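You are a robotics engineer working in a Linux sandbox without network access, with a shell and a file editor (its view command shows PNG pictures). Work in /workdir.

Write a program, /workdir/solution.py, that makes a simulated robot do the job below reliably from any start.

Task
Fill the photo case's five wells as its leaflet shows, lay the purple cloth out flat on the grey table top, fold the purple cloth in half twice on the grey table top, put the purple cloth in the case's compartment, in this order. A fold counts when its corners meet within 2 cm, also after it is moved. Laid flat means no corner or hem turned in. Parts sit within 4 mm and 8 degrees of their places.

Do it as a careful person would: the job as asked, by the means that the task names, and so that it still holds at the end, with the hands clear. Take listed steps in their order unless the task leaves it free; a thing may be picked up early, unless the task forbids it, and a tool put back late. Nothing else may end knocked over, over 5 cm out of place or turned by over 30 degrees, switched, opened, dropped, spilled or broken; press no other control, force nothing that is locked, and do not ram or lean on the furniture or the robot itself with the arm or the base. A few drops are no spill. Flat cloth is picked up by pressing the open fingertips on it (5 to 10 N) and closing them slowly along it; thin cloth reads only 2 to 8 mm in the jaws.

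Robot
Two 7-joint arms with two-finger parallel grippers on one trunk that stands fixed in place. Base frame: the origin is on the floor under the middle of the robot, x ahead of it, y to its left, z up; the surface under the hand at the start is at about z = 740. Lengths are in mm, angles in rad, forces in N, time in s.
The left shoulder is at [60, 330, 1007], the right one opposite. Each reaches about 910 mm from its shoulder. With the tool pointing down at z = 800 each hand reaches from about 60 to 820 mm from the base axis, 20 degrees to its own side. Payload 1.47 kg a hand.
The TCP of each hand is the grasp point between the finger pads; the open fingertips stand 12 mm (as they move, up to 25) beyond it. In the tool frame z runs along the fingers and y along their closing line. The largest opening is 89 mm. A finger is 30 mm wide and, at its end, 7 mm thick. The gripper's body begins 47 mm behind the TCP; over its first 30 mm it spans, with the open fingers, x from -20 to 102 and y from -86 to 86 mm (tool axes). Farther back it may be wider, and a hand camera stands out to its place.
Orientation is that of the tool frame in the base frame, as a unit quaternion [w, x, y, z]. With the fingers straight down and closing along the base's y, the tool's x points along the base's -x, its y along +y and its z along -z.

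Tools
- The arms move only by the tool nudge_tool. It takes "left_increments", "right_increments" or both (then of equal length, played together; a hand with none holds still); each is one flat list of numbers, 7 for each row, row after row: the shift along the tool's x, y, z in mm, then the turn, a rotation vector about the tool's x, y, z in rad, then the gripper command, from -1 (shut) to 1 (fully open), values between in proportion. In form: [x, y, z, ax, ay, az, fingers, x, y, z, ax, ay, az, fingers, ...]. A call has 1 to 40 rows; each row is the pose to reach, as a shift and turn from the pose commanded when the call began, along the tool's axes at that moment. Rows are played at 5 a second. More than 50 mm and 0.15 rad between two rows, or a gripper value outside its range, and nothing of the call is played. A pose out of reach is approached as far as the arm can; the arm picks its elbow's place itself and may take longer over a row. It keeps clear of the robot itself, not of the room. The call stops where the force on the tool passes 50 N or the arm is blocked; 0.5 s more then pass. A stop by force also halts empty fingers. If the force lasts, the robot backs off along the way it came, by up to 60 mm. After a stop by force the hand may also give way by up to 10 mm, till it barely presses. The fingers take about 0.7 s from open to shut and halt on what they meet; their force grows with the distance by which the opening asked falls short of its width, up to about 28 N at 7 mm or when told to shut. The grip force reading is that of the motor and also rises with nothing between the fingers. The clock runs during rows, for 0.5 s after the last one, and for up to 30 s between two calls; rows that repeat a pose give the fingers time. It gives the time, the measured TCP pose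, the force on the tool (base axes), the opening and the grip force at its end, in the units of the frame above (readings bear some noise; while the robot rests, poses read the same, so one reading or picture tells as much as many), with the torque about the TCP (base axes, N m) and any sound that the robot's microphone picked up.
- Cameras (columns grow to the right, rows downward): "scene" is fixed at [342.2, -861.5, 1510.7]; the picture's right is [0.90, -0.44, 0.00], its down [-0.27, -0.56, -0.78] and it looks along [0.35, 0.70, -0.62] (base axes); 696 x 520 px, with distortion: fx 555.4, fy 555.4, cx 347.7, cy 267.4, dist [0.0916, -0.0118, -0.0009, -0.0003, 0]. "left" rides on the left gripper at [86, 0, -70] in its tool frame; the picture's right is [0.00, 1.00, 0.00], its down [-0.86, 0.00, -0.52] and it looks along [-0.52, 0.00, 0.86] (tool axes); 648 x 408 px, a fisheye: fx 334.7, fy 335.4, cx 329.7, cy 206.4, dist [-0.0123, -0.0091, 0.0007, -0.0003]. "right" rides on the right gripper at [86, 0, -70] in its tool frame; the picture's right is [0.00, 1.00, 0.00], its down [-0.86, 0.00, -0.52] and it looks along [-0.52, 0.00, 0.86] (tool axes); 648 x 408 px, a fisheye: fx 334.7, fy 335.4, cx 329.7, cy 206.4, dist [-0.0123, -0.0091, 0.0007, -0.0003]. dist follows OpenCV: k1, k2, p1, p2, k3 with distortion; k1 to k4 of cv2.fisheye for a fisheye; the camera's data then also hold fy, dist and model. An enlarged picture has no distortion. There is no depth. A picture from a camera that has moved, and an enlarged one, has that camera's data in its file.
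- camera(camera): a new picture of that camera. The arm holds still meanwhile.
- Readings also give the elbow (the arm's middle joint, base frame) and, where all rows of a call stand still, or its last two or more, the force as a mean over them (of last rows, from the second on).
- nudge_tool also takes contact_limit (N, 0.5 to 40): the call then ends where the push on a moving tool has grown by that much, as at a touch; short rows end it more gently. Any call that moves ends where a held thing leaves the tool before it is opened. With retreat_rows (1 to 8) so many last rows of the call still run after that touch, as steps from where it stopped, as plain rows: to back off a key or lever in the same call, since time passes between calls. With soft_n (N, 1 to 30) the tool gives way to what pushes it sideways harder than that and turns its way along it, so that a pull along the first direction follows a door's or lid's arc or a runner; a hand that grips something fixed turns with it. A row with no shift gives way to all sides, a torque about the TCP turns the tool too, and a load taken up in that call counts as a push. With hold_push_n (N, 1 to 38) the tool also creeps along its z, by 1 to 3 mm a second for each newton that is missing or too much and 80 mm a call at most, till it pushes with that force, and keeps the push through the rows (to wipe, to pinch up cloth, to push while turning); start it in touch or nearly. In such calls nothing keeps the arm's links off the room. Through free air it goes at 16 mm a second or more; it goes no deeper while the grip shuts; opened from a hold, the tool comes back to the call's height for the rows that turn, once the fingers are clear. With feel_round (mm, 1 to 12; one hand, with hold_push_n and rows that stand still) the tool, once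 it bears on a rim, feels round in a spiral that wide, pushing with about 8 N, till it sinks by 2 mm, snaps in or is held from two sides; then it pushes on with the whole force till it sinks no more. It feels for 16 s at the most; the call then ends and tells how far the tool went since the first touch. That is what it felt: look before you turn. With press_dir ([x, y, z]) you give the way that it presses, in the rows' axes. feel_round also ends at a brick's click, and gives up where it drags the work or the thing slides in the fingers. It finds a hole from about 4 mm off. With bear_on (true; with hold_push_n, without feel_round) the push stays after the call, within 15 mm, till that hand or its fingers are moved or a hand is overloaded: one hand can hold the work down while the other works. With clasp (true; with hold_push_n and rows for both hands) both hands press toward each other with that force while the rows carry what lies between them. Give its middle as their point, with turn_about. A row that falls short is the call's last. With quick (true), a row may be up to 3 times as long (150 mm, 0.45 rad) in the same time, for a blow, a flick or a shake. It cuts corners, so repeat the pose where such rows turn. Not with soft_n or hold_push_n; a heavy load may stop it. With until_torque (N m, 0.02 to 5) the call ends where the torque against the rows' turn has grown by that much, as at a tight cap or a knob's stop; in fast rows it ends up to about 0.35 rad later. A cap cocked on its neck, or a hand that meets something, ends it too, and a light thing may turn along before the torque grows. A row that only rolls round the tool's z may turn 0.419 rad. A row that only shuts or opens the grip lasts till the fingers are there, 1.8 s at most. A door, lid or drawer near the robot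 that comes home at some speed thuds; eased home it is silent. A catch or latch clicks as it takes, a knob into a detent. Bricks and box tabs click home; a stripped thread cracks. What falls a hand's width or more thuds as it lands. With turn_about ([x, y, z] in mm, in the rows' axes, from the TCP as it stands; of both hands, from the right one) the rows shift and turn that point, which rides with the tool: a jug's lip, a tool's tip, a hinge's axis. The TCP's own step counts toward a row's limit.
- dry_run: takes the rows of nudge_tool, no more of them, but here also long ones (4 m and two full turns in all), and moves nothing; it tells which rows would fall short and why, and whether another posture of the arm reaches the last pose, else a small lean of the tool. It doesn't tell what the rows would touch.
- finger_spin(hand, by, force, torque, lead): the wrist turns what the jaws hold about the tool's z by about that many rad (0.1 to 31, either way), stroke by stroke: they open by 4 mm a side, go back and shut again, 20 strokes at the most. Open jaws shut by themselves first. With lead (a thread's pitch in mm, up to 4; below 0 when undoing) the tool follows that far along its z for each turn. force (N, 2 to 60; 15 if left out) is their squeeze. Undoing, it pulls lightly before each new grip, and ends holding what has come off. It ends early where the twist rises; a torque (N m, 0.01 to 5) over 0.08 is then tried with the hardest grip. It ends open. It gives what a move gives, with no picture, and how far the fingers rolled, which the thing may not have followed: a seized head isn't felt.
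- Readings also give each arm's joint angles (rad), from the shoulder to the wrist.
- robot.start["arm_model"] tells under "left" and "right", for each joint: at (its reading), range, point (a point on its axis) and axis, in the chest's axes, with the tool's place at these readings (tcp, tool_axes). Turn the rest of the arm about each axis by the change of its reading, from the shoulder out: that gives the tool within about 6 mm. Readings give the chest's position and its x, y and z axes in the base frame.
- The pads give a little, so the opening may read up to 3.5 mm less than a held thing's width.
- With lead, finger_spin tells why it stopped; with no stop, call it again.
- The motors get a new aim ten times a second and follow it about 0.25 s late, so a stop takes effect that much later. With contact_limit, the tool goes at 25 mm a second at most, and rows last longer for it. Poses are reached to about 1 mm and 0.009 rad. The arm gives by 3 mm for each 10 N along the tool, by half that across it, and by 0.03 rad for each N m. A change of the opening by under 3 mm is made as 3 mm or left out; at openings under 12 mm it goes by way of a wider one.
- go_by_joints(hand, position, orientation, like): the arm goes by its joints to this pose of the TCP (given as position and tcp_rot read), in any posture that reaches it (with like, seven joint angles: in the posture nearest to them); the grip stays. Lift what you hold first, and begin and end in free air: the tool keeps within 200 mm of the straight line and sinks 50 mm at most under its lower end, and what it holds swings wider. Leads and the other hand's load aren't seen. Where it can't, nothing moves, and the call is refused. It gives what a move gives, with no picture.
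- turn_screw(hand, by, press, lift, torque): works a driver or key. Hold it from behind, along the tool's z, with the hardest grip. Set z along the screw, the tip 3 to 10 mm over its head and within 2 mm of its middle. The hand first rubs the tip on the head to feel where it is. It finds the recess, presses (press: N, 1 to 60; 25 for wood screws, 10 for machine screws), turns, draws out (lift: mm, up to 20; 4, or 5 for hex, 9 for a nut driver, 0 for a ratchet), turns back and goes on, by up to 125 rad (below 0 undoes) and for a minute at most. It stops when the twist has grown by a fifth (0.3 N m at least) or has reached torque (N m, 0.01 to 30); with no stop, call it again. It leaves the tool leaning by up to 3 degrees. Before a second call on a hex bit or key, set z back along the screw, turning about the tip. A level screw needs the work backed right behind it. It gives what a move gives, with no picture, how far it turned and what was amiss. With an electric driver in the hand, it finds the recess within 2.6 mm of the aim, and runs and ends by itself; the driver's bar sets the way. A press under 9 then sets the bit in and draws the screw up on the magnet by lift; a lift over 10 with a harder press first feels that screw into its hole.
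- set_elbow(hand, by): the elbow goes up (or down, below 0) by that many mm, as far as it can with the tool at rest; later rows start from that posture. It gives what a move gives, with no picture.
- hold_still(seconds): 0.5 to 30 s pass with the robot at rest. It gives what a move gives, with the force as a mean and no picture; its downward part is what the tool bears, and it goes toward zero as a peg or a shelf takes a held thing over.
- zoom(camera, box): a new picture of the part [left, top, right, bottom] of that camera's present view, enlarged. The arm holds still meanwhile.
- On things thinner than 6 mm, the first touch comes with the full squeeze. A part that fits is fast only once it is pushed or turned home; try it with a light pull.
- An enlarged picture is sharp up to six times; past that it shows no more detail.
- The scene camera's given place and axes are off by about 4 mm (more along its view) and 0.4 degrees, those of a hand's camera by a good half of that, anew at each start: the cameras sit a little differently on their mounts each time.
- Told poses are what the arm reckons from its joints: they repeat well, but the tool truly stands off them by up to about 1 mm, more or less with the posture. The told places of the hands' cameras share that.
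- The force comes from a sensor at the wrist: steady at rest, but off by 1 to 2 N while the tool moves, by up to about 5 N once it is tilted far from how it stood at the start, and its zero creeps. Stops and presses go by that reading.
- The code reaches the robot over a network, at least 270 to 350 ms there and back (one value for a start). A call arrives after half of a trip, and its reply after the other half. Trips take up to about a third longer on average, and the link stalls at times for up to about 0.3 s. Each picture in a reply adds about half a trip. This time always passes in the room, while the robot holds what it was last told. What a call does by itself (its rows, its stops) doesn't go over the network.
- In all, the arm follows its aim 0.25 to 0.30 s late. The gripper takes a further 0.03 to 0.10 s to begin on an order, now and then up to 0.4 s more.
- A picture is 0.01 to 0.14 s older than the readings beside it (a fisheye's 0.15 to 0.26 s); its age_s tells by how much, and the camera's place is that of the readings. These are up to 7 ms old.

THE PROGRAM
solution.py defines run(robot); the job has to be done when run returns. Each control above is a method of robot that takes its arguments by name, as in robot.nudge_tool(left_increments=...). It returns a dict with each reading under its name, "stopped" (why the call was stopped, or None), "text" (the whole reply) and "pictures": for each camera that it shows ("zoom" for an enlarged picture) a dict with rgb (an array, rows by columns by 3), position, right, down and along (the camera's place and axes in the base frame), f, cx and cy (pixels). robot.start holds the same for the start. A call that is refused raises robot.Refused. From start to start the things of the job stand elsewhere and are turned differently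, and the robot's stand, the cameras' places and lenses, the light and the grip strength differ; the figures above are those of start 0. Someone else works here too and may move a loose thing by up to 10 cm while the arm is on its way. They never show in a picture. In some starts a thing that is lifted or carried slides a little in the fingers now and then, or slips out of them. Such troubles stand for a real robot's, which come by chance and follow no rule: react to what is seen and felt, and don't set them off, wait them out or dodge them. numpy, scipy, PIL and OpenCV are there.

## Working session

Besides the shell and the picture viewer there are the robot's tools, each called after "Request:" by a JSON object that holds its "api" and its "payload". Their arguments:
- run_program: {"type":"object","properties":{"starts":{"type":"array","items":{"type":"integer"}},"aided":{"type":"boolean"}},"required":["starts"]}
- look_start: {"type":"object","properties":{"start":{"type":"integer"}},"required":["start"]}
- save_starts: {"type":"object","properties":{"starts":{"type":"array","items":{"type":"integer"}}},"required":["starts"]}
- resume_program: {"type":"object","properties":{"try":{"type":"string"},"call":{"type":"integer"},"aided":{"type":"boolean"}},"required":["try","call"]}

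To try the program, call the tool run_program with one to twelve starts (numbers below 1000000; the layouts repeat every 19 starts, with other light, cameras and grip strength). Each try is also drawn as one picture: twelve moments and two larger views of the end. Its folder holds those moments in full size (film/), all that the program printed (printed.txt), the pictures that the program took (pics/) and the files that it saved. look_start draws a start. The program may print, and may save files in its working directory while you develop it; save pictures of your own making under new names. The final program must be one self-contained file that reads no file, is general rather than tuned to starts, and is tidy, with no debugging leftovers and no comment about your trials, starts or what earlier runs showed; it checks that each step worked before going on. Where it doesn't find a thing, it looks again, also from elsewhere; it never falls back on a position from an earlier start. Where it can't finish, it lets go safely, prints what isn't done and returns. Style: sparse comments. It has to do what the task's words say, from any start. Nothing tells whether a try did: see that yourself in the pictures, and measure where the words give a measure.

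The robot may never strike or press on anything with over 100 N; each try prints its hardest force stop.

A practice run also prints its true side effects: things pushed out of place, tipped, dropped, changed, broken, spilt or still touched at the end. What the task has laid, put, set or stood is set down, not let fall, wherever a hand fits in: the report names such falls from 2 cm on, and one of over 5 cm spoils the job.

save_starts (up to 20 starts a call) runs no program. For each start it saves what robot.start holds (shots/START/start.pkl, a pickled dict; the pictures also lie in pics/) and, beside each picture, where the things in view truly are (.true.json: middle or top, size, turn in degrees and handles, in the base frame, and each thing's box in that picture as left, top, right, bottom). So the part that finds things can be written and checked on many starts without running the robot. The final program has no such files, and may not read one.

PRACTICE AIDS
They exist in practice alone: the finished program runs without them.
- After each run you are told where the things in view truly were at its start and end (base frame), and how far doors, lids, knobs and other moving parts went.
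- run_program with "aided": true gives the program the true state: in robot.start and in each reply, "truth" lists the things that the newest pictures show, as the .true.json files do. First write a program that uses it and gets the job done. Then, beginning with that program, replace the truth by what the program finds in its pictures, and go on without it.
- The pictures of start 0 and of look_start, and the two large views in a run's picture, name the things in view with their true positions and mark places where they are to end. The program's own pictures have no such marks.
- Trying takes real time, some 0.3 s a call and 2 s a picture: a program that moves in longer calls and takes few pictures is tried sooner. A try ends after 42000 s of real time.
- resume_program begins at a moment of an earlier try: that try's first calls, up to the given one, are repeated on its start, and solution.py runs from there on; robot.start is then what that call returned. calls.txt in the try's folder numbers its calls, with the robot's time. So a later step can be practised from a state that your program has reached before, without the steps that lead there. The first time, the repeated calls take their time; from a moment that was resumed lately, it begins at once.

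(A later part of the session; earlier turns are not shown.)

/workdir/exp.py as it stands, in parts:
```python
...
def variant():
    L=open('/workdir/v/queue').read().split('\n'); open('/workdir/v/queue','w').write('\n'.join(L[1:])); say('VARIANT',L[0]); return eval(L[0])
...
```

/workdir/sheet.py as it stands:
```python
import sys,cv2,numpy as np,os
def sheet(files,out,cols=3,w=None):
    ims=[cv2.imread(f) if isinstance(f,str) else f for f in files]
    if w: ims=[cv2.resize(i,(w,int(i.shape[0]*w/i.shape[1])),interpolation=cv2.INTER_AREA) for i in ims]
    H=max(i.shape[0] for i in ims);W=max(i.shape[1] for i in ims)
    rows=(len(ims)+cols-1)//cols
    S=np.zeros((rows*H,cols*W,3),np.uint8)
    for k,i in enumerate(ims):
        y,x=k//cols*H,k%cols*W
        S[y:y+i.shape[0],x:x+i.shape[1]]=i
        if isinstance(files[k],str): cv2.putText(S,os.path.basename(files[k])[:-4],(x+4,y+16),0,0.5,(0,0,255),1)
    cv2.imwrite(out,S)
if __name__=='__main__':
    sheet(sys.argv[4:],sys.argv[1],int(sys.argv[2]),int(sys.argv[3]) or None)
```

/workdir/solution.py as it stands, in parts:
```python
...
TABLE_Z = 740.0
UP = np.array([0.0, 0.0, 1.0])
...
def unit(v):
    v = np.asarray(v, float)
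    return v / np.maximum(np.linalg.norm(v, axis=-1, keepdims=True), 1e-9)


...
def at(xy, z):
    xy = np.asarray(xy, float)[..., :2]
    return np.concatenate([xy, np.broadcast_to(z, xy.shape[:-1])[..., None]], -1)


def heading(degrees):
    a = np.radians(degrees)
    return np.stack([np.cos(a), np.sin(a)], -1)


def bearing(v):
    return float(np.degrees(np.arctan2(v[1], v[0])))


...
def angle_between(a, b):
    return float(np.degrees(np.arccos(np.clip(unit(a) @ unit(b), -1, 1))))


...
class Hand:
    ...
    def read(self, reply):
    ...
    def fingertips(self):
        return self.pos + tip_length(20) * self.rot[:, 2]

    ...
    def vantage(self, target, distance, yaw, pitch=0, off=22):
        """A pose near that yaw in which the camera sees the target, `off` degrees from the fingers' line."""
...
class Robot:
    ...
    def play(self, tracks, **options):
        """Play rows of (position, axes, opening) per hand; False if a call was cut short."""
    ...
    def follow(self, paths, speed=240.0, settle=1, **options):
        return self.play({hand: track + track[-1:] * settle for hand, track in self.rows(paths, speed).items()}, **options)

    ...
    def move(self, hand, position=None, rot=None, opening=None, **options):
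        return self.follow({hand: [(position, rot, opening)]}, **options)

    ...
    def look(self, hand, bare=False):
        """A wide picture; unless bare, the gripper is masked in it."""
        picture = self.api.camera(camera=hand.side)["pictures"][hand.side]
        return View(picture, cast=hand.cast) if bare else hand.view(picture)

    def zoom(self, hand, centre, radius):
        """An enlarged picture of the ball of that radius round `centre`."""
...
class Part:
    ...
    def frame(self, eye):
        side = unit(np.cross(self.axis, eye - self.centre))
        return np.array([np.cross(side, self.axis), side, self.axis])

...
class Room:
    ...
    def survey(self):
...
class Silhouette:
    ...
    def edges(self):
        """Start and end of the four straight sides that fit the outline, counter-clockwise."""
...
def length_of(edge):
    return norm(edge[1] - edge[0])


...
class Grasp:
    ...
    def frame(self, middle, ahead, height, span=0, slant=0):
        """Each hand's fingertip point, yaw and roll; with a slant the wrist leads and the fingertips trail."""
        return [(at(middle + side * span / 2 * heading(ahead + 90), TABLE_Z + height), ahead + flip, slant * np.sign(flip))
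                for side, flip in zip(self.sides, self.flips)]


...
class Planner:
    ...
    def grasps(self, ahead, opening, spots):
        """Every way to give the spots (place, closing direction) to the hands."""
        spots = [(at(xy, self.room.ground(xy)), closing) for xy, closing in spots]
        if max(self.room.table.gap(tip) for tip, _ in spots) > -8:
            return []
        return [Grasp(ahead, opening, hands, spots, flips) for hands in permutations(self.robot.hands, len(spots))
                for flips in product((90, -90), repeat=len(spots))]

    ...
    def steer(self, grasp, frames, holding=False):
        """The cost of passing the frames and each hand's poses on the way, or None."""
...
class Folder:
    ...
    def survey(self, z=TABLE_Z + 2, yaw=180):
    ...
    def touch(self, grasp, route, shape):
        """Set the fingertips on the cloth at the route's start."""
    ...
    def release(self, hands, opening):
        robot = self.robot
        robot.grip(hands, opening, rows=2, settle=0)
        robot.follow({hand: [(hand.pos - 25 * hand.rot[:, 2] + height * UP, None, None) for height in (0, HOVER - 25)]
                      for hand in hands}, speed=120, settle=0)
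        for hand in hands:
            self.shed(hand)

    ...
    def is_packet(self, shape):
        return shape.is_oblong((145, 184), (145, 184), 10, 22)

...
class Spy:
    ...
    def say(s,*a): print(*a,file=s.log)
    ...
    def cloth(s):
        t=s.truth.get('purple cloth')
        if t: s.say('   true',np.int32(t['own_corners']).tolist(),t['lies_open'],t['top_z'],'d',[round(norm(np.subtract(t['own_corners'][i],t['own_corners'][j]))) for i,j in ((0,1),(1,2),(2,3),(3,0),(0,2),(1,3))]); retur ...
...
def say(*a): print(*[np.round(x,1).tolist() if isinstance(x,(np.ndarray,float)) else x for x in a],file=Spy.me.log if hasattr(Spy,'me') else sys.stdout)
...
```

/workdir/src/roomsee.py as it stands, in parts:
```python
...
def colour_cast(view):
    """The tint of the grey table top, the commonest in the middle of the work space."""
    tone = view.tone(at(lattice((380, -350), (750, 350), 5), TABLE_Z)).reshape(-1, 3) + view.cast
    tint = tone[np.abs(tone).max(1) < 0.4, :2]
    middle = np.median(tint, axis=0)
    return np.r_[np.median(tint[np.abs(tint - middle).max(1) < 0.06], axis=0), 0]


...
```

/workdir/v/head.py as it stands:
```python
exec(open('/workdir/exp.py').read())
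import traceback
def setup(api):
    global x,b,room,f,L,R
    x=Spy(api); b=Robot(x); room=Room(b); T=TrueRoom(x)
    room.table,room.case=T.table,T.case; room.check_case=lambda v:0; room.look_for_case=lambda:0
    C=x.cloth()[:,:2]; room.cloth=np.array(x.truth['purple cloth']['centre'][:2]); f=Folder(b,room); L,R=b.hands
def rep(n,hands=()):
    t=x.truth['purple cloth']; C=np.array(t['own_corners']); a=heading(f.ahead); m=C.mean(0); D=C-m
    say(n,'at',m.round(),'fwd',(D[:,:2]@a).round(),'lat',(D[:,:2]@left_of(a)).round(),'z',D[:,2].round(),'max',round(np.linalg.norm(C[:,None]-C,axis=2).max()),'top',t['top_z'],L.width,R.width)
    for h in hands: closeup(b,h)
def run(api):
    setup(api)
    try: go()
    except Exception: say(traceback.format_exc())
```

```bash
cd /workdir && cat exp.py build.py ed.py ll lx; cat src/room.py; ./lx 048_start72 40 90 170 | head -90
```

```text
exec(open('/workdir/dev.py').read())
def variant():
    L=open('/workdir/v/queue').read().split('\n'); open('/workdir/v/queue','w').write('\n'.join(L[1:])); say('VARIANT',L[0]); return eval(L[0])
def tcp(xy,h,rot,w=0): return at(xy,740+h+14*abs(rot[2,0]))-tip_length(w)*rot[:,2]
def pinch2(b,T,w,F=8,step=7):
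    b.follow({h:[(tcp(p,70,R,w),R,w)] for h,(p,R) in T.items()},settle=0)
    b.follow({h:[(tcp(p,z,R,w),R,w) for z in (30,10,4,1,-1)] for h,(p,R) in T.items()},speed=150)
    b.play({h:[(h.pos,h.rot,o) for o in list(np.linspace(w,16,5))+[0,0]] for h in T},hold_push_n=F)
def closeup(b,h): return b.zoom(h,h.pos+25*h.rot[:,2],55)
def overview(b,c,r=230):
    L,R=b.left,b.right; y=bearing(L.rot[:,1])-90; y=np.clip(round((y%360)/90)*90,90,270)
    p,Q=cam_pose(at(c-30*heading(y),1150),y,-15)
    b.follow({L:[(p,Q,89)],R:[([400,-230,950],tool_axes(bearing(R.rot[:,1])-90),None)]}); b.zoom(L,at(c,740),r); return b.api.cloth()

def draglay(b,hands,ends,rots,d,hang,extra,h1=4,speed=150,pics=()):
    """ends: xy of tips when laid"""
    prof=[(hang+extra,hang+20),(hang+extra-50,hang-25),(hang-30,hang-35),(0,h1)]
    P={h:[(tcp(ends[h]-d*s,z,rots[h]),rots[h],None) for s,z in prof] for h in hands}
    b.follow({h:[(h.pos+[0,0,hang+20],None,None),P[h][0]] for h in hands},speed=speed,settle=3); b.api.cloth()
    for h in pics: b.look(h)
    b.follow({h:P[h][1:] for h in hands},speed=speed,settle=0); b.api.cloth()
"""build.py [dev]: dev = thin loader of a frozen copy with logging; else the final file"""
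import sys,re,time
src=''.join(open(f'/workdir/src/{f}.py').read() for f in open('/workdir/src/ORDER').read().split())
if sys.argv[1:]:
    spy=open('/workdir/dev.py').read(); spy=spy[spy.index('class Spy'):]
    out=src+'\nimport sys,time,pickle,os,json\n'+spy
    for f in sys.argv[2:]: out+=open(f).read()
else:
    lines=[l for l in src.split('\n') if not re.match(r'\s*(say\(|Spy\.me)',l) and not l.endswith('# dev')]
    out='\n'.join(lines)
compile(out,'solution.py','exec'); open('/workdir/solution.py','w').write(out); print(len(out.split('\n')),'lines')
def sub(f,a,b,n=1):
    f=f if '/' in f else f'/workdir/src/{f}.py'
    s=open(f).read(); assert a in s,(f,a); open(f,'w').write(s.replace(a,b) if n==0 else s.replace(a,b,n))
def cut(f,a,b,new):
    """replace from a up to (not including) b; b None = end"""
    f=f if '/' in f else f'/workdir/src/{f}.py'
    s=open(f).read(); i=s.index(a); j=len(s) if b is None else s.index(b,i+1); open(f,'w').write(s[:i]+new+s[j:])
#!/bin/bash
cd /workdir; date
for d in $(ls -d runs/* | tail -${1:-1}); do echo "== $d"; grep -v "^\[" $d/log.txt | grep -v "match\|^  w \|room" | sed 's/\.0\b//g; s/, /,/g; s/\[\[[0-9]*,[0-9]*,[0-9]*,[0-9]*,.*//' | uniq | cut -c1-200; grep '!!' $d/log.txt | grep -v "as was asked" | sed 's/ q\[[^]]*\]//g' | cut -c1-330; grep -c "set_elbow\|go_by" $d/log.txt; done
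#!/bin/bash
# lx RUN_start from to : compact log lines between call numbers
awk -v a=$2 -v b=$3 '/^\[/{n=substr($1,2)+0} n>=a && n<=b' /workdir/runs/$1/log.txt | sed 's/ real=[0-9./]*//; s/\.0\b//g; s/, /,/g; s/the force on the tool changed by as much as was asked.*/touch/' | sed -E 's/([0-9]{2,})\.[0-9]/\1/g' | cut -c1-${4:-200}


# ---------------------------------------------------------------- what stands where

WELL_PLAY = 1.0


class Room:
    def __init__(self, robot):
        self.robot = robot
        self.table = self.case = self.board = self.leaflet = self.heap = None
        self.cloth = self.overview = None
        self.wells, self.parts = {}, {}
        self.sightings, self.false_leads = [], []

    def survey(self):
        robot, left, right = self.robot, self.robot.left, self.robot.right
        for x, y in ((480, -230), (420, -160), (550, -300)):
            robot.follow({left: [(*left.vantage(at([x, y + 490], TABLE_Z), 590, 90, -18), MAX_OPENING)],
                          right: [(*right.vantage(at([x, y], TABLE_Z), 590, 270, -26, 26), MAX_OPENING)]})
            views = [robot.look(left), robot.look(right)]
            for hand, view in zip((left, right), views):
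                hand.cast = view.cast = colour_cast(view)
            self.table = find_table(*views)
            if self.take_in(views) and self.heap:
                return
        raise GiveUp("the case or the cloth was not found")

    def take_in(self, views):
        case, heap = find_case(views[-1], self.table), find_heap(views, self.table)
        if heap is not None:
            self.cloth, self.heap = heap.mean(0), Prism(heap, TABLE_Z + 55)
        if case is not None:
            self.case, self.board, self.overview = case, find_board(views[-1], self.table), views[-1]
            known = [thing for thing in (self.case, self.board, self.heap) if thing]
            self.leaflet = find_leaflet(views[-1], self.table, known) or self.leaflet
            say("  room", self.table.centre, case.centre, case.yaw, self.cloth)
        return case is not None

    def look_for_case(self):
        robot, hand = self.robot, self.robot.right
        for yaw in (270, 180, 90):
            target = at(np.minimum(self.case.centre, [550, -180]), TABLE_Z)
            robot.travel(hand, *hand.vantage(target, 560, yaw, -24, 24))
            if self.take_in([robot.look(hand)]):
                return
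        raise GiveUp("the case was not found")

    def check_case(self, view):
        """Look for the case anew unless the picture shows it where it was."""
        case = find_case(view, self.table)
        if case is None or np.abs(case.corners() - self.case.corners()).max() > 15:
            self.robot.rearrange({})
            self.look_for_case()

    def compartment(self):
        return Box(self.case.point(COMPARTMENT_AT), self.case.yaw, *COMPARTMENT_SIZE)

    def foam(self):
        return Box(self.case.point(FOAM_AT), self.case.yaw, *FOAM_SIZE)

    def well_view(self, yaw, distance=290, along=0):
        hand, target = self.robot.right, at(self.case.point(np.add(FOAM_AT, [0, along])), CASE_TOP)
        yaw += bearing(target - hand.shoulder)
        self.robot.travel(hand, *hand.vantage(target, distance, yaw, -12 if distance > 250 else 0, 20))
        return self.robot.zoom(hand, target, 0.42 * distance)

    def measure_wells(self, first_yaw):
        """Find the wells, give each its part by width, and learn how the right camera sits."""
        kinds = sorted(KINDS, key=lambda kind: -kind.radius)
        views = [self.well_view(first_yaw)]
        wells = find_wells(views[0], self.foam())
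        if wells is None or np.abs(wells[:, 2] - [kind.radius + WELL_PLAY for kind in kinds]).max() > 2:
            return False
        wells[:, 2] = [kind.radius + WELL_PLAY for kind in kinds]
        views += [self.well_view(*pose) for pose in ((-70, 180, -50), (-160,), (-250,), (-250, 180, 50))]
        mount, places, seen = calibrate(views, wells)
        say("  calibrated", mount, seen * 100)
        if seen > 0.8:
            self.robot.right.mount = mount
            self.overview.remount(mount)
            self.case = find_case(self.overview, self.table) or self.case
            self.wells = dict(zip(kinds, self.case.local(places)))
        return seen > 0.8

    def well(self, kind):
        return self.case.point(self.wells[kind])

    def ground(self, xy):
        if self.case.gap(xy) < 0:
            return CASE_FLOOR if self.compartment().gap(xy) < 0 else CASE_TOP
        return BOARD_TOP if self.board and self.board.gap(xy) < 0 else TABLE_Z

    def look_for_parts(self, kinds, attempt):
        """Note roughly where those parts are; each attempt looks from another place."""
        robot, hand = self.robot, self.robot.right
        corner = self.table.centre - self.table.half
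        shift, yaw = (((240, 220), 270), ((240, 260), 180), ((200, 180), 90), ((300, 420), 270))[attempt % 4]
        robot.travel(hand, *hand.vantage(at(corner + shift, TABLE_Z), 480, yaw, -15, 20), MAX_OPENING)
        robot.untangle(hand)
        view = robot.look(hand)
        self.parts = {kind: part for kind, part in self.parts.items() if kind not in kinds}

        def allowed(grid):
            free = (self.table.gap(grid) < (15 if attempt < 2 else 90)) & (grid[..., 0] < corner[0] + 450)
            free &= np.linalg.norm(grid - hand.shoulder[:2], axis=-1) < 730
            if self.leaflet:
                free &= self.leaflet.gap(grid) > 20
            return free & (self.case.gap(grid) > 0) if attempt == 0 else free

        self.sightings = [part for part in spot_parts(view, kinds, allowed, self.ground) if part.score > 0.12]
        self.parts.update({kind: leads[0] for kind in kinds if (leads := self.leads(kind))})
        for kind in kinds: say("  spotted", kind.name, [(p.centre[:2].round().tolist(), round(p.score * 100)) for p in self.leads(kind)])  # dev

    def leads(self, kind):
        """The sightings of that kind, the most promising first."""
        def promise(part):
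            def here(others):
                return [other for other in others if norm((other.centre - part.centre)[:2]) < 24]

            rival = any(other.score > part.score for other in here(self.sightings))
            refuted = sum(other.kind is kind for other in here(self.false_leads))
            return part.score - 0.15 * rival - 0.25 * refuted - 0.3 * (self.foam().gap(part.centre) < 10)

        return sorted((part for part in self.sightings if part.kind is kind), key=promise, reverse=True)

    def furniture(self):
        return [thing for thing in (self.case, self.board, self.leaflet) if thing]

    def obstacles(self):
        case = self.case
        walls = [Box(case.point(middle), case.yaw, *size, CASE_TOP) for middle, size in CASE_BLOCKS]
        neighbour = Box(self.table.centre - [0, TABLE_SIZE[1] + 10], 0, *TABLE_SIZE, TABLE_Z + 70)
        stand = [Box(hand.shoulder, 0, 150, 150, hand.shoulder[2] + 80) for hand in self.robot.hands]
        return walls + self.furniture()[1:] + stand + [neighbour, Box([0, 0], 0, 380, 940, TABLE_Z + 20)]

    def clearance(self, hand, position, rot, opening, skip=None):
        """How far the gripper and the wrist stay from what stands on the table, and from its top but for the fingertips."""
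        things = self.obstacles() + [part for kind, part in self.parts.items() if kind is not skip]
        local = gripper_points(round(opening))
        points = np.vstack([position + local @ rot.T, hand.shoulder + Posture(hand, position, rot).wrist])
        height = points[:, 2] - TABLE_Z + np.r_[np.where(local[:, 2] > -20, 12, 0), 0]
        gaps = np.min([height] + [thing.distance(points) for thing in things], axis=0)
        return float(min(gaps[:-1].min(), gaps[-1] - 75))
[40] zoom {camera: left,box: [165,13,486,333]}
survey [476,210] 96 [([518,-21],0),([704,244],0.2),([436,445],0),([245,171],0)] [335,326,336,338]
   true [[440,447,741],[708,236,741],[513,-26,742],[245,170,741]] 0.95 753 d [341,327,332,339,479,468]
  oblong [326,334,336,338] 3.5969 4.2 -5.7938
[41] {left: 22,right: 22} t=130 L[521,229,1139] F[-0.4,-0.6,-0.1] w88 q[0.2,0.5,-0.1,0.9,0.3,2.2,-2.6] R[389,-289,1027] F[-0.1,0.1,-0.3] w49 q[0.3,-0.5,-0.1,2.3,-0.1,1.3,
[42] camera {camera: left}
[43] zoom {camera: left,box: [168,21,487,340]}
survey [475,205] 96 [([517,-26],0),([704,239],0.2),([435,439],0.2),([244,166],0)] [335,326,337,338]
   true [[440,447,741],[708,236,741],[513,-26,742],[245,170,741]] 0.95 753 d [341,327,332,339,479,468]
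  left mount [-0.6,2.5,-0.3]
  diagonals 470 473
  oblong [326,334,336,337] 3.5969 4.2 -6.3968997
PHASE fold the cloth
  way 0.9 [('r',[394,90],-125),('l',[558,327],55)] -35 -> [470,185] 330 [[0,0,0,0,2,20,40],[0,0,0,0,2,20,40]]
[44] {left: 10,right: 10} t=140 L[558,328,833] F[0.2,-0.3,0.5] w46 q[0.2,0.3,-0.2,2.1,0.1,0.8,-2.3] R[394,89,831] F[0.2,-0.2,0.5] w46 q[0.6,0.4,0.3,1.9,-0.1,0.8,0]
[45] camera {camera: right}
  match 0 1023
[46] {right: 15,left: 15,contact_limit: 5} t=144 L[558,327,765] F[0.3,-0.3,0.6] w46 q[0.2,0.4,-0.2,2.1,0.2,0.6,-2.3] R[393,90,764] F[0.1,-0.5,1.8] w44 q[0.7,0.5,0.2,2,-0.
[47] {right: 8,left: 8,hold_push_n: 8} t=152 L[561,327,765] F[-0.1,-0.6,8.2] w2.2 q[0.2,0.4,-0.2,2.1,0.2,0.6,-2.3] R[396,92,765] F[0.2,-0.4,8.1] w2.2 q[0.7,0.5,0.3,2,-0.2
  pinched [2.2,2.2]
   true [[462,439,741],[697,253,741],[496,-21,741],[263,162,741]] 0.87 759 d [300,340,296,341,461,443]
[48] {right: 2,left: 2} t=153 L[555,327,776] F[0.2,-0.2,0.2] w2.2 q[0.2,0.4,-0.2,2.1,0.1,0.6,-2.3] R[392,88,776] F[0.1,-0.3,0.4] w2.2 q[0.7,0.5,0.3,2,-0.2,0.7,0.1]
  lifted [2.2,2.2]
[49] {right: 26,left: 26} t=160 L[519,325,799] F[0.1,-0.8,0] w2.2 q[0.3,0.4,-0.2,1.9,-0.1,1.1,-2] R[373,72,800] F[0.5,-1.1,0.7] w2.2 q[0.4,0.5,0.4,2,0.2,0.8,-0.4]
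  w [2.2,2.2]
   true [[401,427,741],[397,415,741],[233,121,744],[232,134,741]] 0.46 793 d [13,337,13,338,349,326]
[50] {right: 12,left: 12,contact_limit: 6} t=163 L[557,303,771] F[0.2,-1.3,0.2] w2.2 q[0.3,0.9,-0.2,1.3,-0.1,1.6,-1.9] R[410,49,771] F[0.5,-1.5,1.1] w2.2 q[0.2,0.7,0.4,1.
[51] {right: 2,left: 2} t=164 L[548,309,781] F[0.1,-1.6,0.2] w31 q[0.3,0.9,-0.2,1.4,-0.1,1.6,-1.9] R[401,55,780] F[0.1,-1.9,1.1] w31 q[0.2,0.7,0.5,1.8,0.4,1.1,-0.7]
[52] {right: 4,left: 4} t=166 L[562,301,845] F[0.3,-1,0.2] w31 q[0.3,0.8,-0.2,1.2,-0.1,1.7,-2] R[413,46,844] F[0.2,-1.8,1] w31 q[0.2,0.6,0.5,1.8,0.4,1.2,-0.6]
[53] camera {camera: right}
[54] camera {camera: left}
[55] {left: 21,right: 21} t=173 L[378,197,1126] F[0.9,-0.5,0.6] w86 q[0.6,-0.5,0,2.1,-0.4,1.5,1.3] R[392,-274,1018] F[0.4,0,0.1] w31 q[-0.1,-0.5,0.2,2.3,0.1,1.3,-0.2]
[56] {left: 2,right: 2} t=174 L[369,193,1138] F[1.1,-0.5,0] w88 q[0.6,-0.6,0.1,2.2,-0.4,1.5,1.4] R[390,-290,1027] F[0,-0.1,0.3] w31 q[-0.1,-0.5,0.2,2.3,0.1,1.3,-0.2]
[57] camera {camera: left}
[58] zoom {camera: left,box: [197,43,471,318]}
survey [410,218] 49 [([400,27],0),([569,322],0),([424,408],0.1),([253,110],0)] [167,338,168,342]
   true [[428,413,741],[419,404,741],[253,108,744],[257,119,742]] 0.51 753 d [13,339,12,340,352,328]
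[59] zoom {camera: left,box: [210,55,283,126]}
[60] zoom {camera: left,box: [287,263,363,335]}
  oblong [167,168,338,342] 2.8 4.2 -4.3938
PHASE fold the cloth again
  way 5.2 [('l',[462,188],-210),('r',[357,250],-30)] -120 -> [425,95] 270 [[10,20,10,10,10,11,19,34],[20,20,20,20,20,16,20,20]]
TENT (18,11)
[61] {right: 35,left: 35} t=202 L[465,185,835] F[0.2,-0.8,0.1] w48 q[1.1,0.3,-0.8,2.2,0.2,1,-0.3] R[351,253,834] F[-0.6,0.5,0] w47 q[0.9,0.9,0.5,1.2,-0.7,1.3,-1.1]
[62] camera {camera: left}
  match 5 1220
[63] {left: 15,right: 15,contact_limit: 5} t=206 L[466,186,767] F[0.3,-0.8,-0.1] w48 q[0.9,0.4,-0.6,2.2,0.3,0.8,-0.4] R[349,254,768] F[-0.6,0.5,0.8] w47 q[0.9,1,0.4,1.2,-
[64] {left: 8,right: 8,hold_push_n: 8} t=210 L[467,184,768] F[-0.3,-1.5,7.8] w15 q[0.9,0.4,-0.6,2.2,0.3,0.8,-0.4] R[351,254,769] F[-1.7,-0.9,8.7] w16 q[0.9,1,0.4,1.2,-0.8
[65] {left: 7,right: 7} t=213 L[465,186,775] F[0.2,-0.6,-0.1] w2.2 q[0.9,0.4,-0.6,2.2,0.2,0.8,-0.4] R[351,252,775] F[-0.5,0.5,0.2] w1.9 q[0.9,1,0.4,1.3,-0.8,1.2,-1]
  pinched [2.2,1.9]
   true [[416,395,741],[426,395,741],[262,119,744],[266,131,742]] 0.46 765 d [10,321,13,304,316,309]
[66] {left: 2,right: 2} t=214 L[466,185,782] F[-0.2,-0.5,-0.2] w2.2 q[0.9,0.4,-0.6,2.2,0.2,0.8,-0.3] R[349,254,784] F[0.1,0.3,-0.1] w1.9 q[0.9,0.9,0.4,1.2,-0.8,1.2,-1]
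  lifted [2.2,1.9]
[67] {left: 3,right: 3,contact_limit: 5} t=216 L[466,186,774] F[-0.7,-0.4,2] w2.2 q[0.9,0.4,-0.6,2.2,0.3,0.8,-0.4] R[350,254,775] F[0.4,0.4,0.1] w1.9 q[0.9,1,0.4,1.2,-0.8
[68] {left: 10,right: 10,hold_push_n: 8} t=220 L[465,186,765] F[-0.2,-1,7.8] w48 q[0.9,0.4,-0.6,2.2,0.3,0.8,-0.4] R[354,253,766] F[-0.4,0.6,7.3] w48 q[0.9,1,0.4,1.2,-0.8,
[69] {left: 2,right: 2} t=221 L[465,186,765] F[-0.2,-1.1,7.9] w48 q[0.9,0.4,-0.6,2.2,0.3,0.8,-0.4] R[354,253,766] F[-0.6,1.2,7.1] w48 q[0.9,1,0.4,1.2,-0.8,1.2,-1]
[70] {left: 4,right: 4} t=223 L[467,184,831] F[0.1,-0.9,0] w48 q[1,0.2,-0.6,2.2,0.1,0.9,-0.3] R[346,256,829] F[-0.6,0.7,0] w47 q[1,0.9,0.5,1.2,-0.7,1.3,-1.1]
[71] camera {camera: left}
[72] camera {camera: right}
[73] {left: 24,right: 24} t=227 L[420,187,990] F[0.5,-0.6,0.1] w72 q[1.3,-0.4,-0.7,2.3,-0.5,1.3,0.9] R[346,257,829] F[-0.4,0.4,-0.4] w47 q[1,0.9,0.4,1.2,-0.7,1.3,-1.1] !!
[74] camera {camera: left}
[75] zoom {camera: left,box: [158,0,522,348]}
survey [416,221] 47 [([396,32],0),([568,315],0.4),([433,405],0.2),([260,121],2.6),([331,91],6.6)] [169,334,165,321]
   true [[429,407,741],[438,407,741],[253,122,748],[258,132,745]] 0.5 758 d [9,340,12,324,335,329]
[76] {left: 18,right: 18} t=230 L[420,187,990] F[0.6,-0.7,0] w88 q[1.3,-0.4,-0.7,2.3,-0.5,1.3,0.9] R[346,256,829] F[-0.5,0.5,-0.5] w47 q[1,0.9,0.4,1.2,-0.7,1.3,-1.1] !! [
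[77] {right: 15} t=233 R[363,183,918] F[-1.5,1.1,-1.2] w47 q[1.6,0.5,-0.6,1.6,0,1,-1.4] !! ['right hand out of reach,approached as far as the arm can: row 4 (row 4: the a
[78] camera {camera: right}
  room [597,-16] [455,-126] 162 [412,219]
[79] zoom {camera: left,box: [142,64,233,162]}
[80] zoom {camera: left,box: [354,242,450,337]}
  oblong [165,169,321,333] 1584499 9.7876 -1584499
  oblong [165,169,321,333] 1584499 9.7876 -1584499
PHASE again
[81] {left: 35,right: 35} t=237 L[420,186,991] F[2,-1.7,1.8] w88 q[1.3,-0.4,-0.7,2.3,-0.5,1.3,0.9] R[364,182,919] F[-1.6,1.5,-1.3] w47 q[1.6,0.5,-0.6,1.6,-0,1,-1.4] !! ['
[82] {left: 19,right: 19} t=238 L[420,186,990] F[2.3,-1.4,0.9] w44 q[1.3,-0.4,-0.7,2.3,-0.5,1.3,0.9] R[364,182,920] F[-1.4,1.3,-0.7] w47 q[1.6,0.5,-0.6,1.6,-0,1,-1.4] !! 
[83] camera {camera: left}
[84] zoom {camera: left,box: [158,0,526,339]}
survey [418,224] 47 [([394,28],0),([570,319],0.4),([432,410],0.2),([278,159],1.8),([288,101],0.7)] [172,340,169,336]
   true [[429,407,741],[438,407,741],[253,122,748],[258,132,745]] 0.5 758 d [9,340,12,324,335,329]
[85] {left: 16,right: 16} t=241 L[420,186,990] F[2.2,-1,0.5] w88 q[1.3,-0.4,-0.7,2.3,-0.5,1.3,0.9] R[364,182,920] F[-1.3,0.8,-0.2] w47 q[1.6,0.5,-0.6,1.6,-0,1,-1.4] !! ['
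[86] {right: 12} t=242 R[364,182,920] F[-1.3,0.9,-0.1] w47 q[1.6,0.5,-0.6,1.6,-0,1,-1.4] !! ['right hand out of reach,approached as far as the arm can: row 1 (row 1: the 
[87] camera {camera: right}
  room [597,-16] [459,-113] 162 [412,218]
  way 6.8 [('r',[390,55],-123),('l',[544,311],-122)] -31 -> [650,165] 345 [[0,0,0,0,2,20,40],[0,0,0,0,2,20,41]]
  neat same
[88] {left: 31,right: 31} t=250 L[420,186,990] F[2.2,-1.1,0.5] w88 q[1.3,-0.4,-0.7,2.3,-0.5,1.3,0.9] R[364,182,920] F[-1.4,1.1,-0.1] w47 q[1.6,0.5,-0.6,1.6,-0,1,-1.4] !! 
[89] {left: 12,right: 12} t=252 L[419,187,994] F[3.5,-1.3,-0.6] w54 q[1.3,-0.4,-0.7,2.3,-0.5,1.3,0.9] R[363,184,920] F[-3,1.4,0.4] w50 q[1.6,0.5,-0.6,1.6,-0,1,-1.4] !! ['
[90] camera {camera: left}
```

```bash
cd /workdir && cp -r src v/src_048 && cat > v/e49.py <<'E'
exec(open('/workdir/v/head.py').read())
def go():
    V=variant(); f.ahead=V.get('nose',330)
    L.mount[:3]=V.get('mount',[-0.6,2.5,-0.3])
    for h in b.hands: h.cast=colour_cast(b.look(h))
    s=f.survey(TABLE_Z+5); s.edges
    nose=heading(f.ahead); W=V.get('w',50); inset=V.get('inset',18); ways=[]
    for k,e in enumerate(s.edges):
        if length_of(e)>250: continue
        far=s.edges[(k+2)%4]
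        e,far=[q[np.argsort(q@nose)] for q in (e,far)]
        a=bearing(far.mean(0)-e.mean(0)); A=heading(a)
        if 'end' in V and np.sign(A[1])!=V['end']: continue
        spots=[(e[0]+r*unit(e[1]-e[0])+inset*A,a) for r in V['r']]
        goal=far[0]+np.mean(V['r'])*unit(far[1]-far[0])-V.get('short',42)*A
        for g in f.planner.grasps(a,W,spots):
            st=g.middle+(W/2-2)*A; H=V.get('h',105); sl=V.get('slant',40); eh=V.get('eh',20)
            fr=[g.start]+[g.frame(st+(goal-st)*u,a,h,g.span,sl*q) for u,h,q in ((0.03,25,0),(0.2,0.75*H,0),(0.5,H,0.3),(0.8,0.8*H,0.8),(0.95,45,1),(1,eh,1))]
            r=f.planner.steer(g,fr)
            if r: ways.append((r[0],g,r[1]))
    c,g,route=min(ways,key=lambda w:w[0]); f.ahead=g.ahead; A=at(heading(g.ahead),0)
    say('way',c,[h.side for h in g.hands],g.ahead,[[round(angle_between(p[1][:,2],-UP)) for p in r] for r in route.values()])
    idle=[h for h in b.hands if h not in route]
    def pic(rad=130):
        x.cloth()
        for h in idle or list(route)[:1]: b.zoom(h,np.mean([q.fingertips() for q in route],0)-[0,0,20],rad)
    f.touch(g,route,None)
    ws=[W]*3+[*np.arange(W-8,14,-8),0,0]
    b.play({h:[(h.pos+V.get('go',1)*A*(W-max(w,4))/2,h.rot,w) for w in ws] for h in route},hold_push_n=V.get('F',8))
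    say('pinched',[h.width for h in route])
    for h in idle:
        t=route[g.hands[0]][-1][0]; b.move(h,*h.vantage(at(t,760),400,bearing(t-h.shoulder)+180,-60,26))
    pic(180)
    for i,j in ((1,4),(4,6),(6,7)):
        b.follow({h:p[i:j] for h,p in route.items()},speed=120); say('w',[h.width for h in route]); pic()
    f.release(g.hands,V.get('open',50)); rep('released'); pic()
    room.cloth=s.centre+85*A[:2]; s=f.survey(TABLE_Z+9); f.is_packet(s)
E
cp v/e49.py solution.py; echo "dict(r=[80])" > v/queue; grep -n "def colour_cast" -A12 src/roomsee.py
```

```text
92:def colour_cast(view):
93-    """The tint of the grey table top, the commonest in the middle of the work space."""
94-    tone = view.tone(at(lattice((380, -350), (750, 350), 5), TABLE_Z)).reshape(-1, 3) + view.cast
95-    tint = tone[np.abs(tone).max(1) < 0.4, :2]
96-    middle = np.median(tint, axis=0)
97-    return np.r_[np.median(tint[np.abs(tint - middle).max(1) < 0.06], axis=0), 0]
98-
99-
100-def find_table(left_view, right_view):
101-    grid = lattice(*FIELD, 2)
102-    left, right = (view.tone(at(grid, TABLE_Z)) for view in (left_view, right_view))
103-    xs, ys = grid[0, :, 0], grid[:, 0, 1]
104-    light = np.median(np.nan_to_num(np.where(ys[:, None] > 0, left[..., 2], right[..., 2]))[np.abs(ys) < 330], axis=0)
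```

Request:
{"api": "resume_program", "payload": {"try": "048_start72", "call": 58, "aided": true}}

```text
start 72: the program ran to its end; ended at 215 s after 23 calls; force stops 0; side effects: none; picture: runs/049_start72/film.png
truly, at the start (base frame, mm): orange photo case middle [464.0, -128.0, 753.0], turned 73.0 degrees; puck light middle [507.0, -393.0, 765.0], turned 83.0 degrees; macro lens middle [275.0, -355.0, 768.0], turned -94.0 degrees; ball head middle [338.0, -359.0, 777.0], turned -94.0 degrees; putty pot middle [435.0, -331.0, 767.0], turned 94.0 degrees; lens spray middle [400.0, -385.0, 780.0], turned -83.0 degrees; purple cloth middle [334.0, 171.0, 757.0], its own corners [[360.0, 288.0, 741.0], [392.0, 157.0, 740.0], [214.0, 107.0, 767.0], [235.0, 119.0, 741.0]], 27% lying open; grey table top top [598.0, -10.0, 740.0], turned 90.0 degrees; case's compartment top [411.0, -112.0, 745.0], turned 73.0 degrees; narrow plywood board middle [406.0, -364.0, 744.0], turned -94.0 degrees; nylon spacer middle [640.0, -530.0, 758.0], turned -90.0 degrees; cross coupler middle [545.0, -535.0, 753.0], turned -45.0 degrees; roller post middle [715.0, -508.0, 760.0], turned -90.0 degrees; nylon spacer middle [640.0, -560.0, 758.0], turned -90.0 degrees; roller post middle [715.0, -556.0, 760.0], turned -90.0 degrees; pin rack middle [640.0, -575.0, 747.0], turned -90.0 degrees
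truly, at the end (base frame, mm): orange photo case middle [464.0, -129.0, 753.0], turned 73.0 degrees; puck light middle [507.0, -393.0, 765.0], turned 83.0 degrees; macro lens middle [275.0, -355.0, 768.0], turned -94.0 degrees; ball head middle [338.0, -359.0, 777.0], turned -94.0 degrees; putty pot middle [435.0, -331.0, 767.0], turned 94.0 degrees; lens spray middle [400.0, -385.0, 780.0], turned -83.0 degrees; purple cloth middle [371.0, 167.0, 747.0], its own corners [[289.0, 137.0, 745.0], [317.0, 259.0, 741.0], [259.0, 117.0, 744.0], [264.0, 130.0, 741.0]], 30% lying open; grey table top top [598.0, -10.0, 740.0], turned 90.0 degrees; case's compartment top [411.0, -112.0, 745.0], turned 73.0 degrees; narrow plywood board middle [406.0, -364.0, 744.0], turned -94.0 degrees; cross coupler middle [545.0, -535.0, 753.0], turned -45.0 degrees; nylon spacer middle [640.0, -530.0, 758.0], turned -90.0 degrees
```

```bash
cd /workdir && ./ll; ls runs/049*/pk; cat pk.py
```

```text
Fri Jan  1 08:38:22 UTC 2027
== runs/049_start72
   true [[428,413,741],[419,404,741],[253,108,744],[257,119,742]] 0.51 753 d [13,339,12,340,352,328]
VARIANT dict(r=[80])
survey [410.3,218.5] 49.9 [([400,27],0),([569,322],0),([424,408],0.1),([253,109],0)] [168,338,168,343]
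   true [[428,413,741],[419,404,741],[253,108,744],[257,119,742]] 0.51 753 d [13,339,12,340,352,328]
way 0.4 ['left'] -119.6 
pinched [2.2]
   true [[442,395,745],[430,398,741],[260,117,745],[265,130,742]] 0.47 760 d [13,328,14,319,332,315]
w [2.2]
   true [[366,278,837],[389,364,750],[260,117,745],[265,130,742]] 0.38 858 d [124,279,14,203,214,265]
w [2.2]
   true [[286,131,765],[322,270,741],[260,117,745],[265,130,742]] 0.31 799 d [146,165,14,31,36,151]
w [2.2]
   true [[289,140,744],[317,259,741],[259,117,744],[264,130,741]] 0.3 780 d [122,153,14,27,38,139]
released at [282,161,743] fwd [17,-103,50,36] lat [18,-18,1,-1] z [2,-2,1,-2] max 153 top 776 49.6 31.4
   true [[289,137,745],[317,259,741],[259,117,744],[264,130,741]] 0.3 776 d [125,153,14,26,36,139]
survey [375.5,167.8] 29 [([404,34],0),([482,167],1.2),([381,312],0.7),([340,293],2.5),([260,120],0)] [161,156,204,237]
   true [[289,137,745],[317,259,741],[259,117,744],[264,130,741]] 0.3 776 d [125,153,14,26,36,139]
  oblong [155.8,161.1,204.4,236.9] 9.993799 9.993799 -30.772095
[9] {right: 10} real=18.6/58 t=193.2 R[151.7,16.7,984.2] F[-1.5,0.5,0.7] w31.4 !! ["right hand out of reach, approached as far as the arm can: row 9 (row 9: the arm would meet the robot's body; short by 23.0 mm and 0.052 rad)"]
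0
001.pkl
002.pkl
004.pkl
005.pkl
010.pkl
012.pkl
014.pkl
016.pkl
019.pkl
020.pkl
022.pkl
023.pkl
"""pk.py run cols width [n...]  -> v/a.png"""
import sys,glob,pickle,cv2
from sheet import sheet
d=sorted(glob.glob(f'runs/{sys.argv[1]}*'))[-1]
ns=[]
for a in sys.argv[4:]:
    ns+=list(range(int(a.split('-')[0]),int(a.split('-')[1])+1)) if '-' in a else [int(a)]
ims=[]
for f in sorted(glob.glob(d+'/pk/*.pkl')):
    if ns and int(f.split('/')[-1][:-4]) not in ns: continue
    q=pickle.load(open(f,'rb'))
    im=cv2.imdecode(q['rgb'],1)[:,:,::-1].copy(); cv2.putText(im,f"{q['n']} {q['side']}",(5,28),0,1,(0,0,255),2); ims.append(im)
sheet(ims,'v/a.png',int(sys.argv[2]),int(sys.argv[3]) or None); print(d,len(ims))
```

```bash
cd /workdir && python3 pk.py 049 3 430 10 12 14 16 20 23
```

```text
runs/049_start72 6
```

View /workdir/v/a.png

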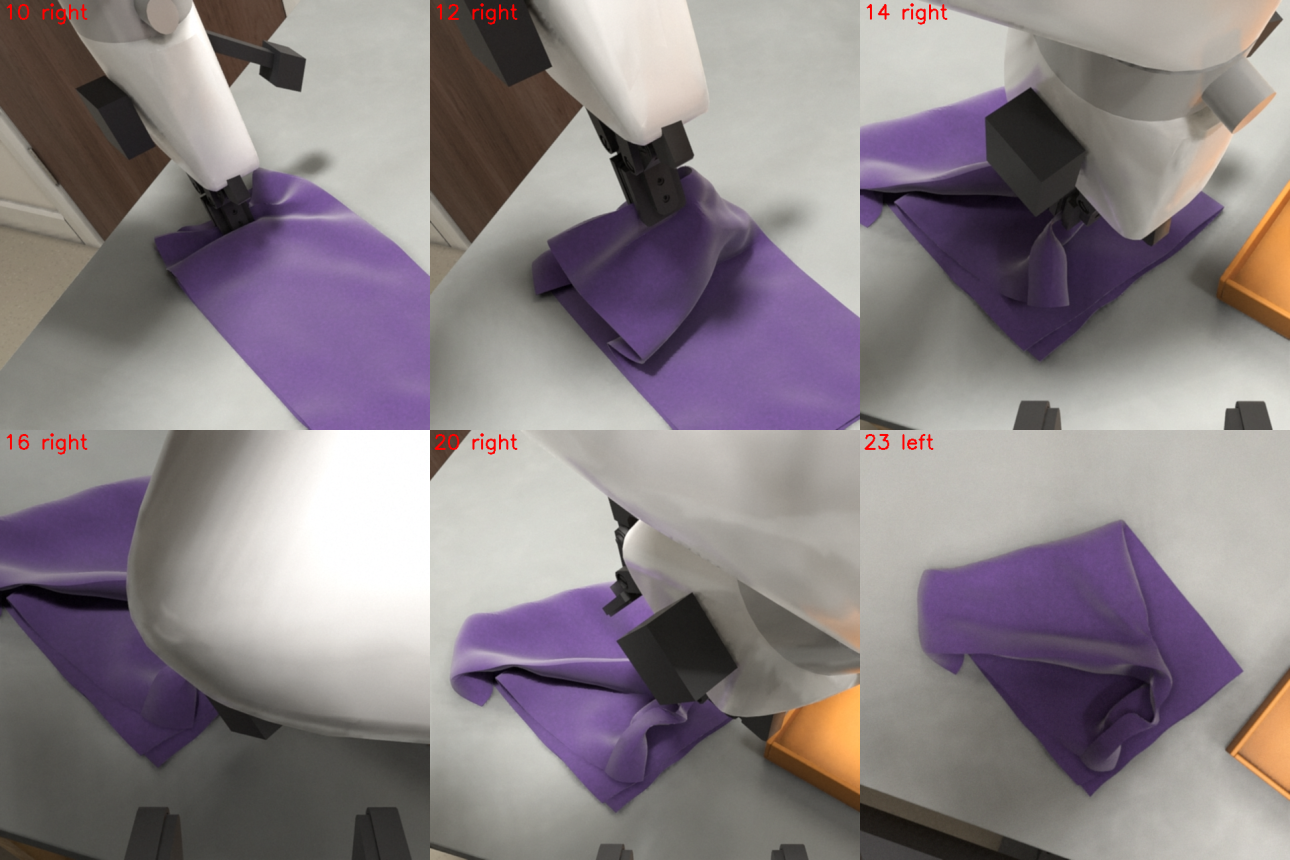

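```bash
cd /workdir; ls runs/019* runs/021*; for r in 019 020 021 022; do echo == $r; grep -v "^\[" runs/$r*/log.txt | cut -c1-170 | head -24; grep hold_push runs/$r*/log.txt | cut -c1-250; done; cat runs/022*/solution.py 2>/dev/null | head -60
```

```text
runs/019_start8:
calls.txt
film
film.png
log.txt
pics
pk
printed.txt
solution.py

runs/021_start8:
calls.txt
film
film.png
log.txt
pics
pk
printed.txt
solution.py
== 019
VARIANT dict(pre=1,w=60,a=23,b=22,a1=65,pl=20,pr=8,h1=9,wipe=65)
   cloth {'centre': [421.0, 150.0, 770.0], 'top_z': 872.0, 'own_corners': [[337.0, 3.0, 743.0], [423.0, 258.0, 747.0], [335.0, 217.0, 857.0], [341.0, 3.0, 748.0]], 'lies_
   cloth {'centre': [425.0, 85.0, 746.0], 'top_z': 773.0, 'own_corners': [[336.0, 6.0, 743.0], [458.0, 118.0, 745.0], [336.0, 49.0, 760.0], [340.0, 6.0, 748.0]], 'lies_op
   cloth {'centre': [428.0, 70.0, 745.0], 'top_z': 769.0, 'own_corners': [[331.0, 4.0, 744.0], [466.0, 102.0, 745.0], [339.0, 8.0, 768.0], [334.0, 3.0, 745.0]], 'lies_ope
[7] {left: 7, right: 7, hold_push_n: 8} real=37.5/67 t=177.7 L[489.3,291.6,768.5] F[-1.4,-0.1,9.1] w12.8 q[-0.7,0.6,0.9,2.0,-0.5,1.1,0.4] R[352.8,292.2,768.5] F[1.5,0.2,8.1] w12.5 q[1.2,0.9,-0.1,1.2,-0.1,0.9,-1.9]
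== 020
VARIANT dict(w=60,a=25,b=20,roll=6,F=8,seq=[[60,52,44],[36,28],[20,13,0,0]])
z 3.9 gf 2.6 [-0.22, 0.13, 0.05]
   cloth {'centre': [416.0, 149.0, 742.0], 'top_z': 760.0, 'own_corners': [[334.0, -19.0, 743.0], [326.0, 312.0, 741.0], [340.0, 316.0, 760.0], [339.0, -18.0, 748.0]], 'l
z 3.0 gf 2.5 [-0.18, 0.08, 0.04]
   cloth {'centre': [416.0, 150.0, 742.0], 'top_z': 760.0, 'own_corners': [[334.0, -10.0, 743.0], [326.0, 312.0, 741.0], [339.0, 316.0, 760.0], [339.0, -10.0, 747.0]], 'l
z 2.2 gf 3.5 [-0.01, 0.03, -0.01]
   cloth {'centre': [414.0, 150.0, 742.0], 'top_z': 759.0, 'own_corners': [[337.0, 4.0, 740.0], [326.0, 312.0, 741.0], [338.0, 316.0, 759.0], [339.0, 5.0, 745.0]], 'lies_
   cloth {'centre': [412.0, 151.0, 747.0], 'top_z': 816.0, 'own_corners': [[331.0, -9.0, 742.0], [326.0, 312.0, 741.0], [339.0, 316.0, 760.0], [338.0, 24.0, 801.0]], 'lie
[4] {right: 3, hold_push_n: 8} real=10.8/25 t=170.3 R[356.9,1.2,766.1] F[-0.1,-3.9,5.9] w44.8 q[1.3,0.3,-0.4,2.4,0.4,0.4,-2.7]
[6] {right: 2, hold_push_n: 8} real=14.8/43 t=172.6 R[357.0,0.5,766.7] F[0.9,-3.9,5.8] w28.5 q[1.3,0.3,-0.4,2.4,0.4,0.4,-2.7]
[8] {right: 4, hold_push_n: 8} real=67.3/114 t=179.9 R[357.2,3.4,765.9] F[0.6,-1.4,7.8] w2.8 q[1.3,0.3,-0.4,2.4,0.5,0.4,-2.7]
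== 021
VARIANT dict(w=60,a=25,b=20,roll=0,F=8,seq=[[60,52,44],[36,28],[20,13,0,0]])
z 2.4 gf 2.4 [0.35, 0.06, -0.01]
   cloth {'centre': [416.0, 147.0, 742.0], 'top_z': 759.0, 'own_corners': [[338.0, -14.0, 748.0], [326.0, 311.0, 741.0], [336.0, 314.0, 759.0], [340.0, -14.0, 749.0]], 'l
z 2.7 gf 1.8 [0.2, 0.05, -0.03]
   cloth {'centre': [413.0, 141.0, 742.0], 'top_z': 768.0, 'own_corners': [[343.0, -6.0, 746.0], [322.0, 304.0, 741.0], [331.0, 307.0, 758.0], [340.0, -6.0, 753.0]], 'lie
z 2.8 gf 3.0 [0.07, 0.06, -0.01]
   cloth {'centre': [410.0, 133.0, 743.0], 'top_z': 777.0, 'own_corners': [[342.0, 4.0, 745.0], [316.0, 293.0, 741.0], [322.0, 295.0, 756.0], [343.0, 3.0, 761.0]], 'lies_
   cloth {'centre': [406.0, 138.0, 754.0], 'top_z': 832.0, 'own_corners': [[339.0, 23.0, 801.0], [316.0, 293.0, 741.0], [324.0, 295.0, 758.0], [341.0, 23.0, 817.0]], 'lie
[4] {right: 3, hold_push_n: 8} real=12.9/31 t=170.4 R[358.2,6.5,764.8] F[-0.4,1.0,9.8] w44.0 q[1.2,0.3,-0.4,2.3,0.2,0.5,-2.5]
[6] {right: 2, hold_push_n: 8} real=11.1/45 t=172.6 R[357.8,6.4,766.6] F[0.9,1.6,7.7] w27.2 q[1.2,0.3,-0.4,2.3,0.2,0.5,-2.5]
[8] {right: 4, hold_push_n: 8} real=71.0/118 t=179.9 R[358.1,4.7,766.7] F[1.1,0.6,6.9] w4.8 q[1.2,0.3,-0.4,2.3,0.2,0.5,-2.5]
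== 022
VARIANT dict(w=60,a=25,b=20,a1=66,pl=20,pr=5,h1=9,wipe=80)
gf [19.9, 19.8]
gf again [20.1, 19.6]
   cloth {'centre': [425.0, 129.0, 743.0], 'top_z': 768.0, 'own_corners': [[343.0, 4.0, 750.0], [347.0, 293.0, 741.0], [360.0, 297.0, 760.0], [339.0, 1.0, 746.0]], 'lies_
   cloth {'centre': [423.0, 189.0, 780.0], 'top_z': 874.0, 'own_corners': [[341.0, 165.0, 843.0], [347.0, 294.0, 741.0], [360.0, 297.0, 760.0], [332.0, 164.0, 851.0]], 'l
   cloth {'centre': [423.0, 221.0, 746.0], 'top_z': 773.0, 'own_corners': [[346.0, 231.0, 744.0], [348.0, 296.0, 741.0], [350.0, 298.0, 748.0], [331.0, 240.0, 753.0]], 'l
   cloth {'centre': [423.0, 230.0, 744.0], 'top_z': 775.0, 'own_corners': [[343.0, 253.0, 760.0], [348.0, 297.0, 741.0], [350.0, 299.0, 741.0], [331.0, 324.0, 743.0]], 'l
   cloth {'centre': [423.0, 233.0, 743.0], 'top_z': 758.0, 'own_corners': [[340.0, 313.0, 748.0], [348.0, 298.0, 741.0], [350.0, 299.0, 741.0], [330.0, 324.0, 743.0]], 'l
   cloth {'centre': [423.0, 233.0, 743.0], 'top_z': 758.0, 'own_corners': [[340.0, 313.0, 748.0], [348.0, 298.0, 741.0], [350.0, 299.0, 741.0], [330.0, 324.0, 743.0]], 'l
[4] {left: 7, right: 7, hold_push_n: 8} real=62.7/93 t=175.6 L[493.5,7.0,769.0] F[0.1,-1.5,7.9] w3.5 q[0.0,0.9,0.7,1.6,-0.4,1.2,0.8] R[355.5,6.7,767.7] F[0.4,0.6,8.4] w14.0 q[1.3,0.3,-0.4,2.4,0.1,0.4,-2.3]
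exec(open('/workdir/exp.py').read())
def run(robot):
    x=Spy(robot); b=Robot(x); L,R=b.left,b.right; V=variant()
    dst={L:np.array([502,316.]),R:np.array([328,313.])}; src={L:np.array([505,-15.]),R:np.array([336,-21.])}
    d=np.array([0,1.]); e={L:np.array([-1.,0]),R:np.array([1.,0])}; yaw={L:180,R:0}; pit={L:V['pl'],R:V['pr']}
    T={h:(src[h]+V['a']*d+V['b']*e[h],tool_axes(yaw[h],pit[h])) for h in (L,R)}
    b.move(L,tcp(T[L][0],70,T[L][1]),T[L][1],settle=0)
    pinch2(b,T,V['w']); x.cloth()
    paths={}
    for h in (L,R):
        p0=T[h][0]; p1=dst[h]-V['a1']*d+V['b']*e[h]; Q=T[h][1]
        paths[h]=[(tcp(p0+(p1-p0)*(1-np.cos(np.pi*s))/2,V['h1']+115*np.sin(np.pi*s),Q),Q,None) for s in np.linspace(0,1,9)[1:]]
    b.follow({h:p[:5] for h,p in paths.items()},speed=150,settle=0); b.look(R); x.cloth()
    b.follow({h:p[5:] for h,p in paths.items()},speed=150,settle=0); closeup(b,L); closeup(b,R); x.cloth()
    b.grip([L,R],V.get('ro',30),rows=2,settle=0); closeup(b,L); closeup(b,R)
    P={h:h.pos for h in (L,R)}
    for k in range(2):
        b.follow({h:[(P[h]+at(d*s,z),None,None) for s,z in [(0,40),(0,2)][:2*k]+[(V['wipe'],2),(V['wipe'],40)]] for h in (L,R)},settle=0,speed=100)
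        closeup(b,L); closeup(b,R); x.cloth()
    b.move(R,[400,-230,950],settle=0)
    overview(b,np.array([420,220]),150)
```

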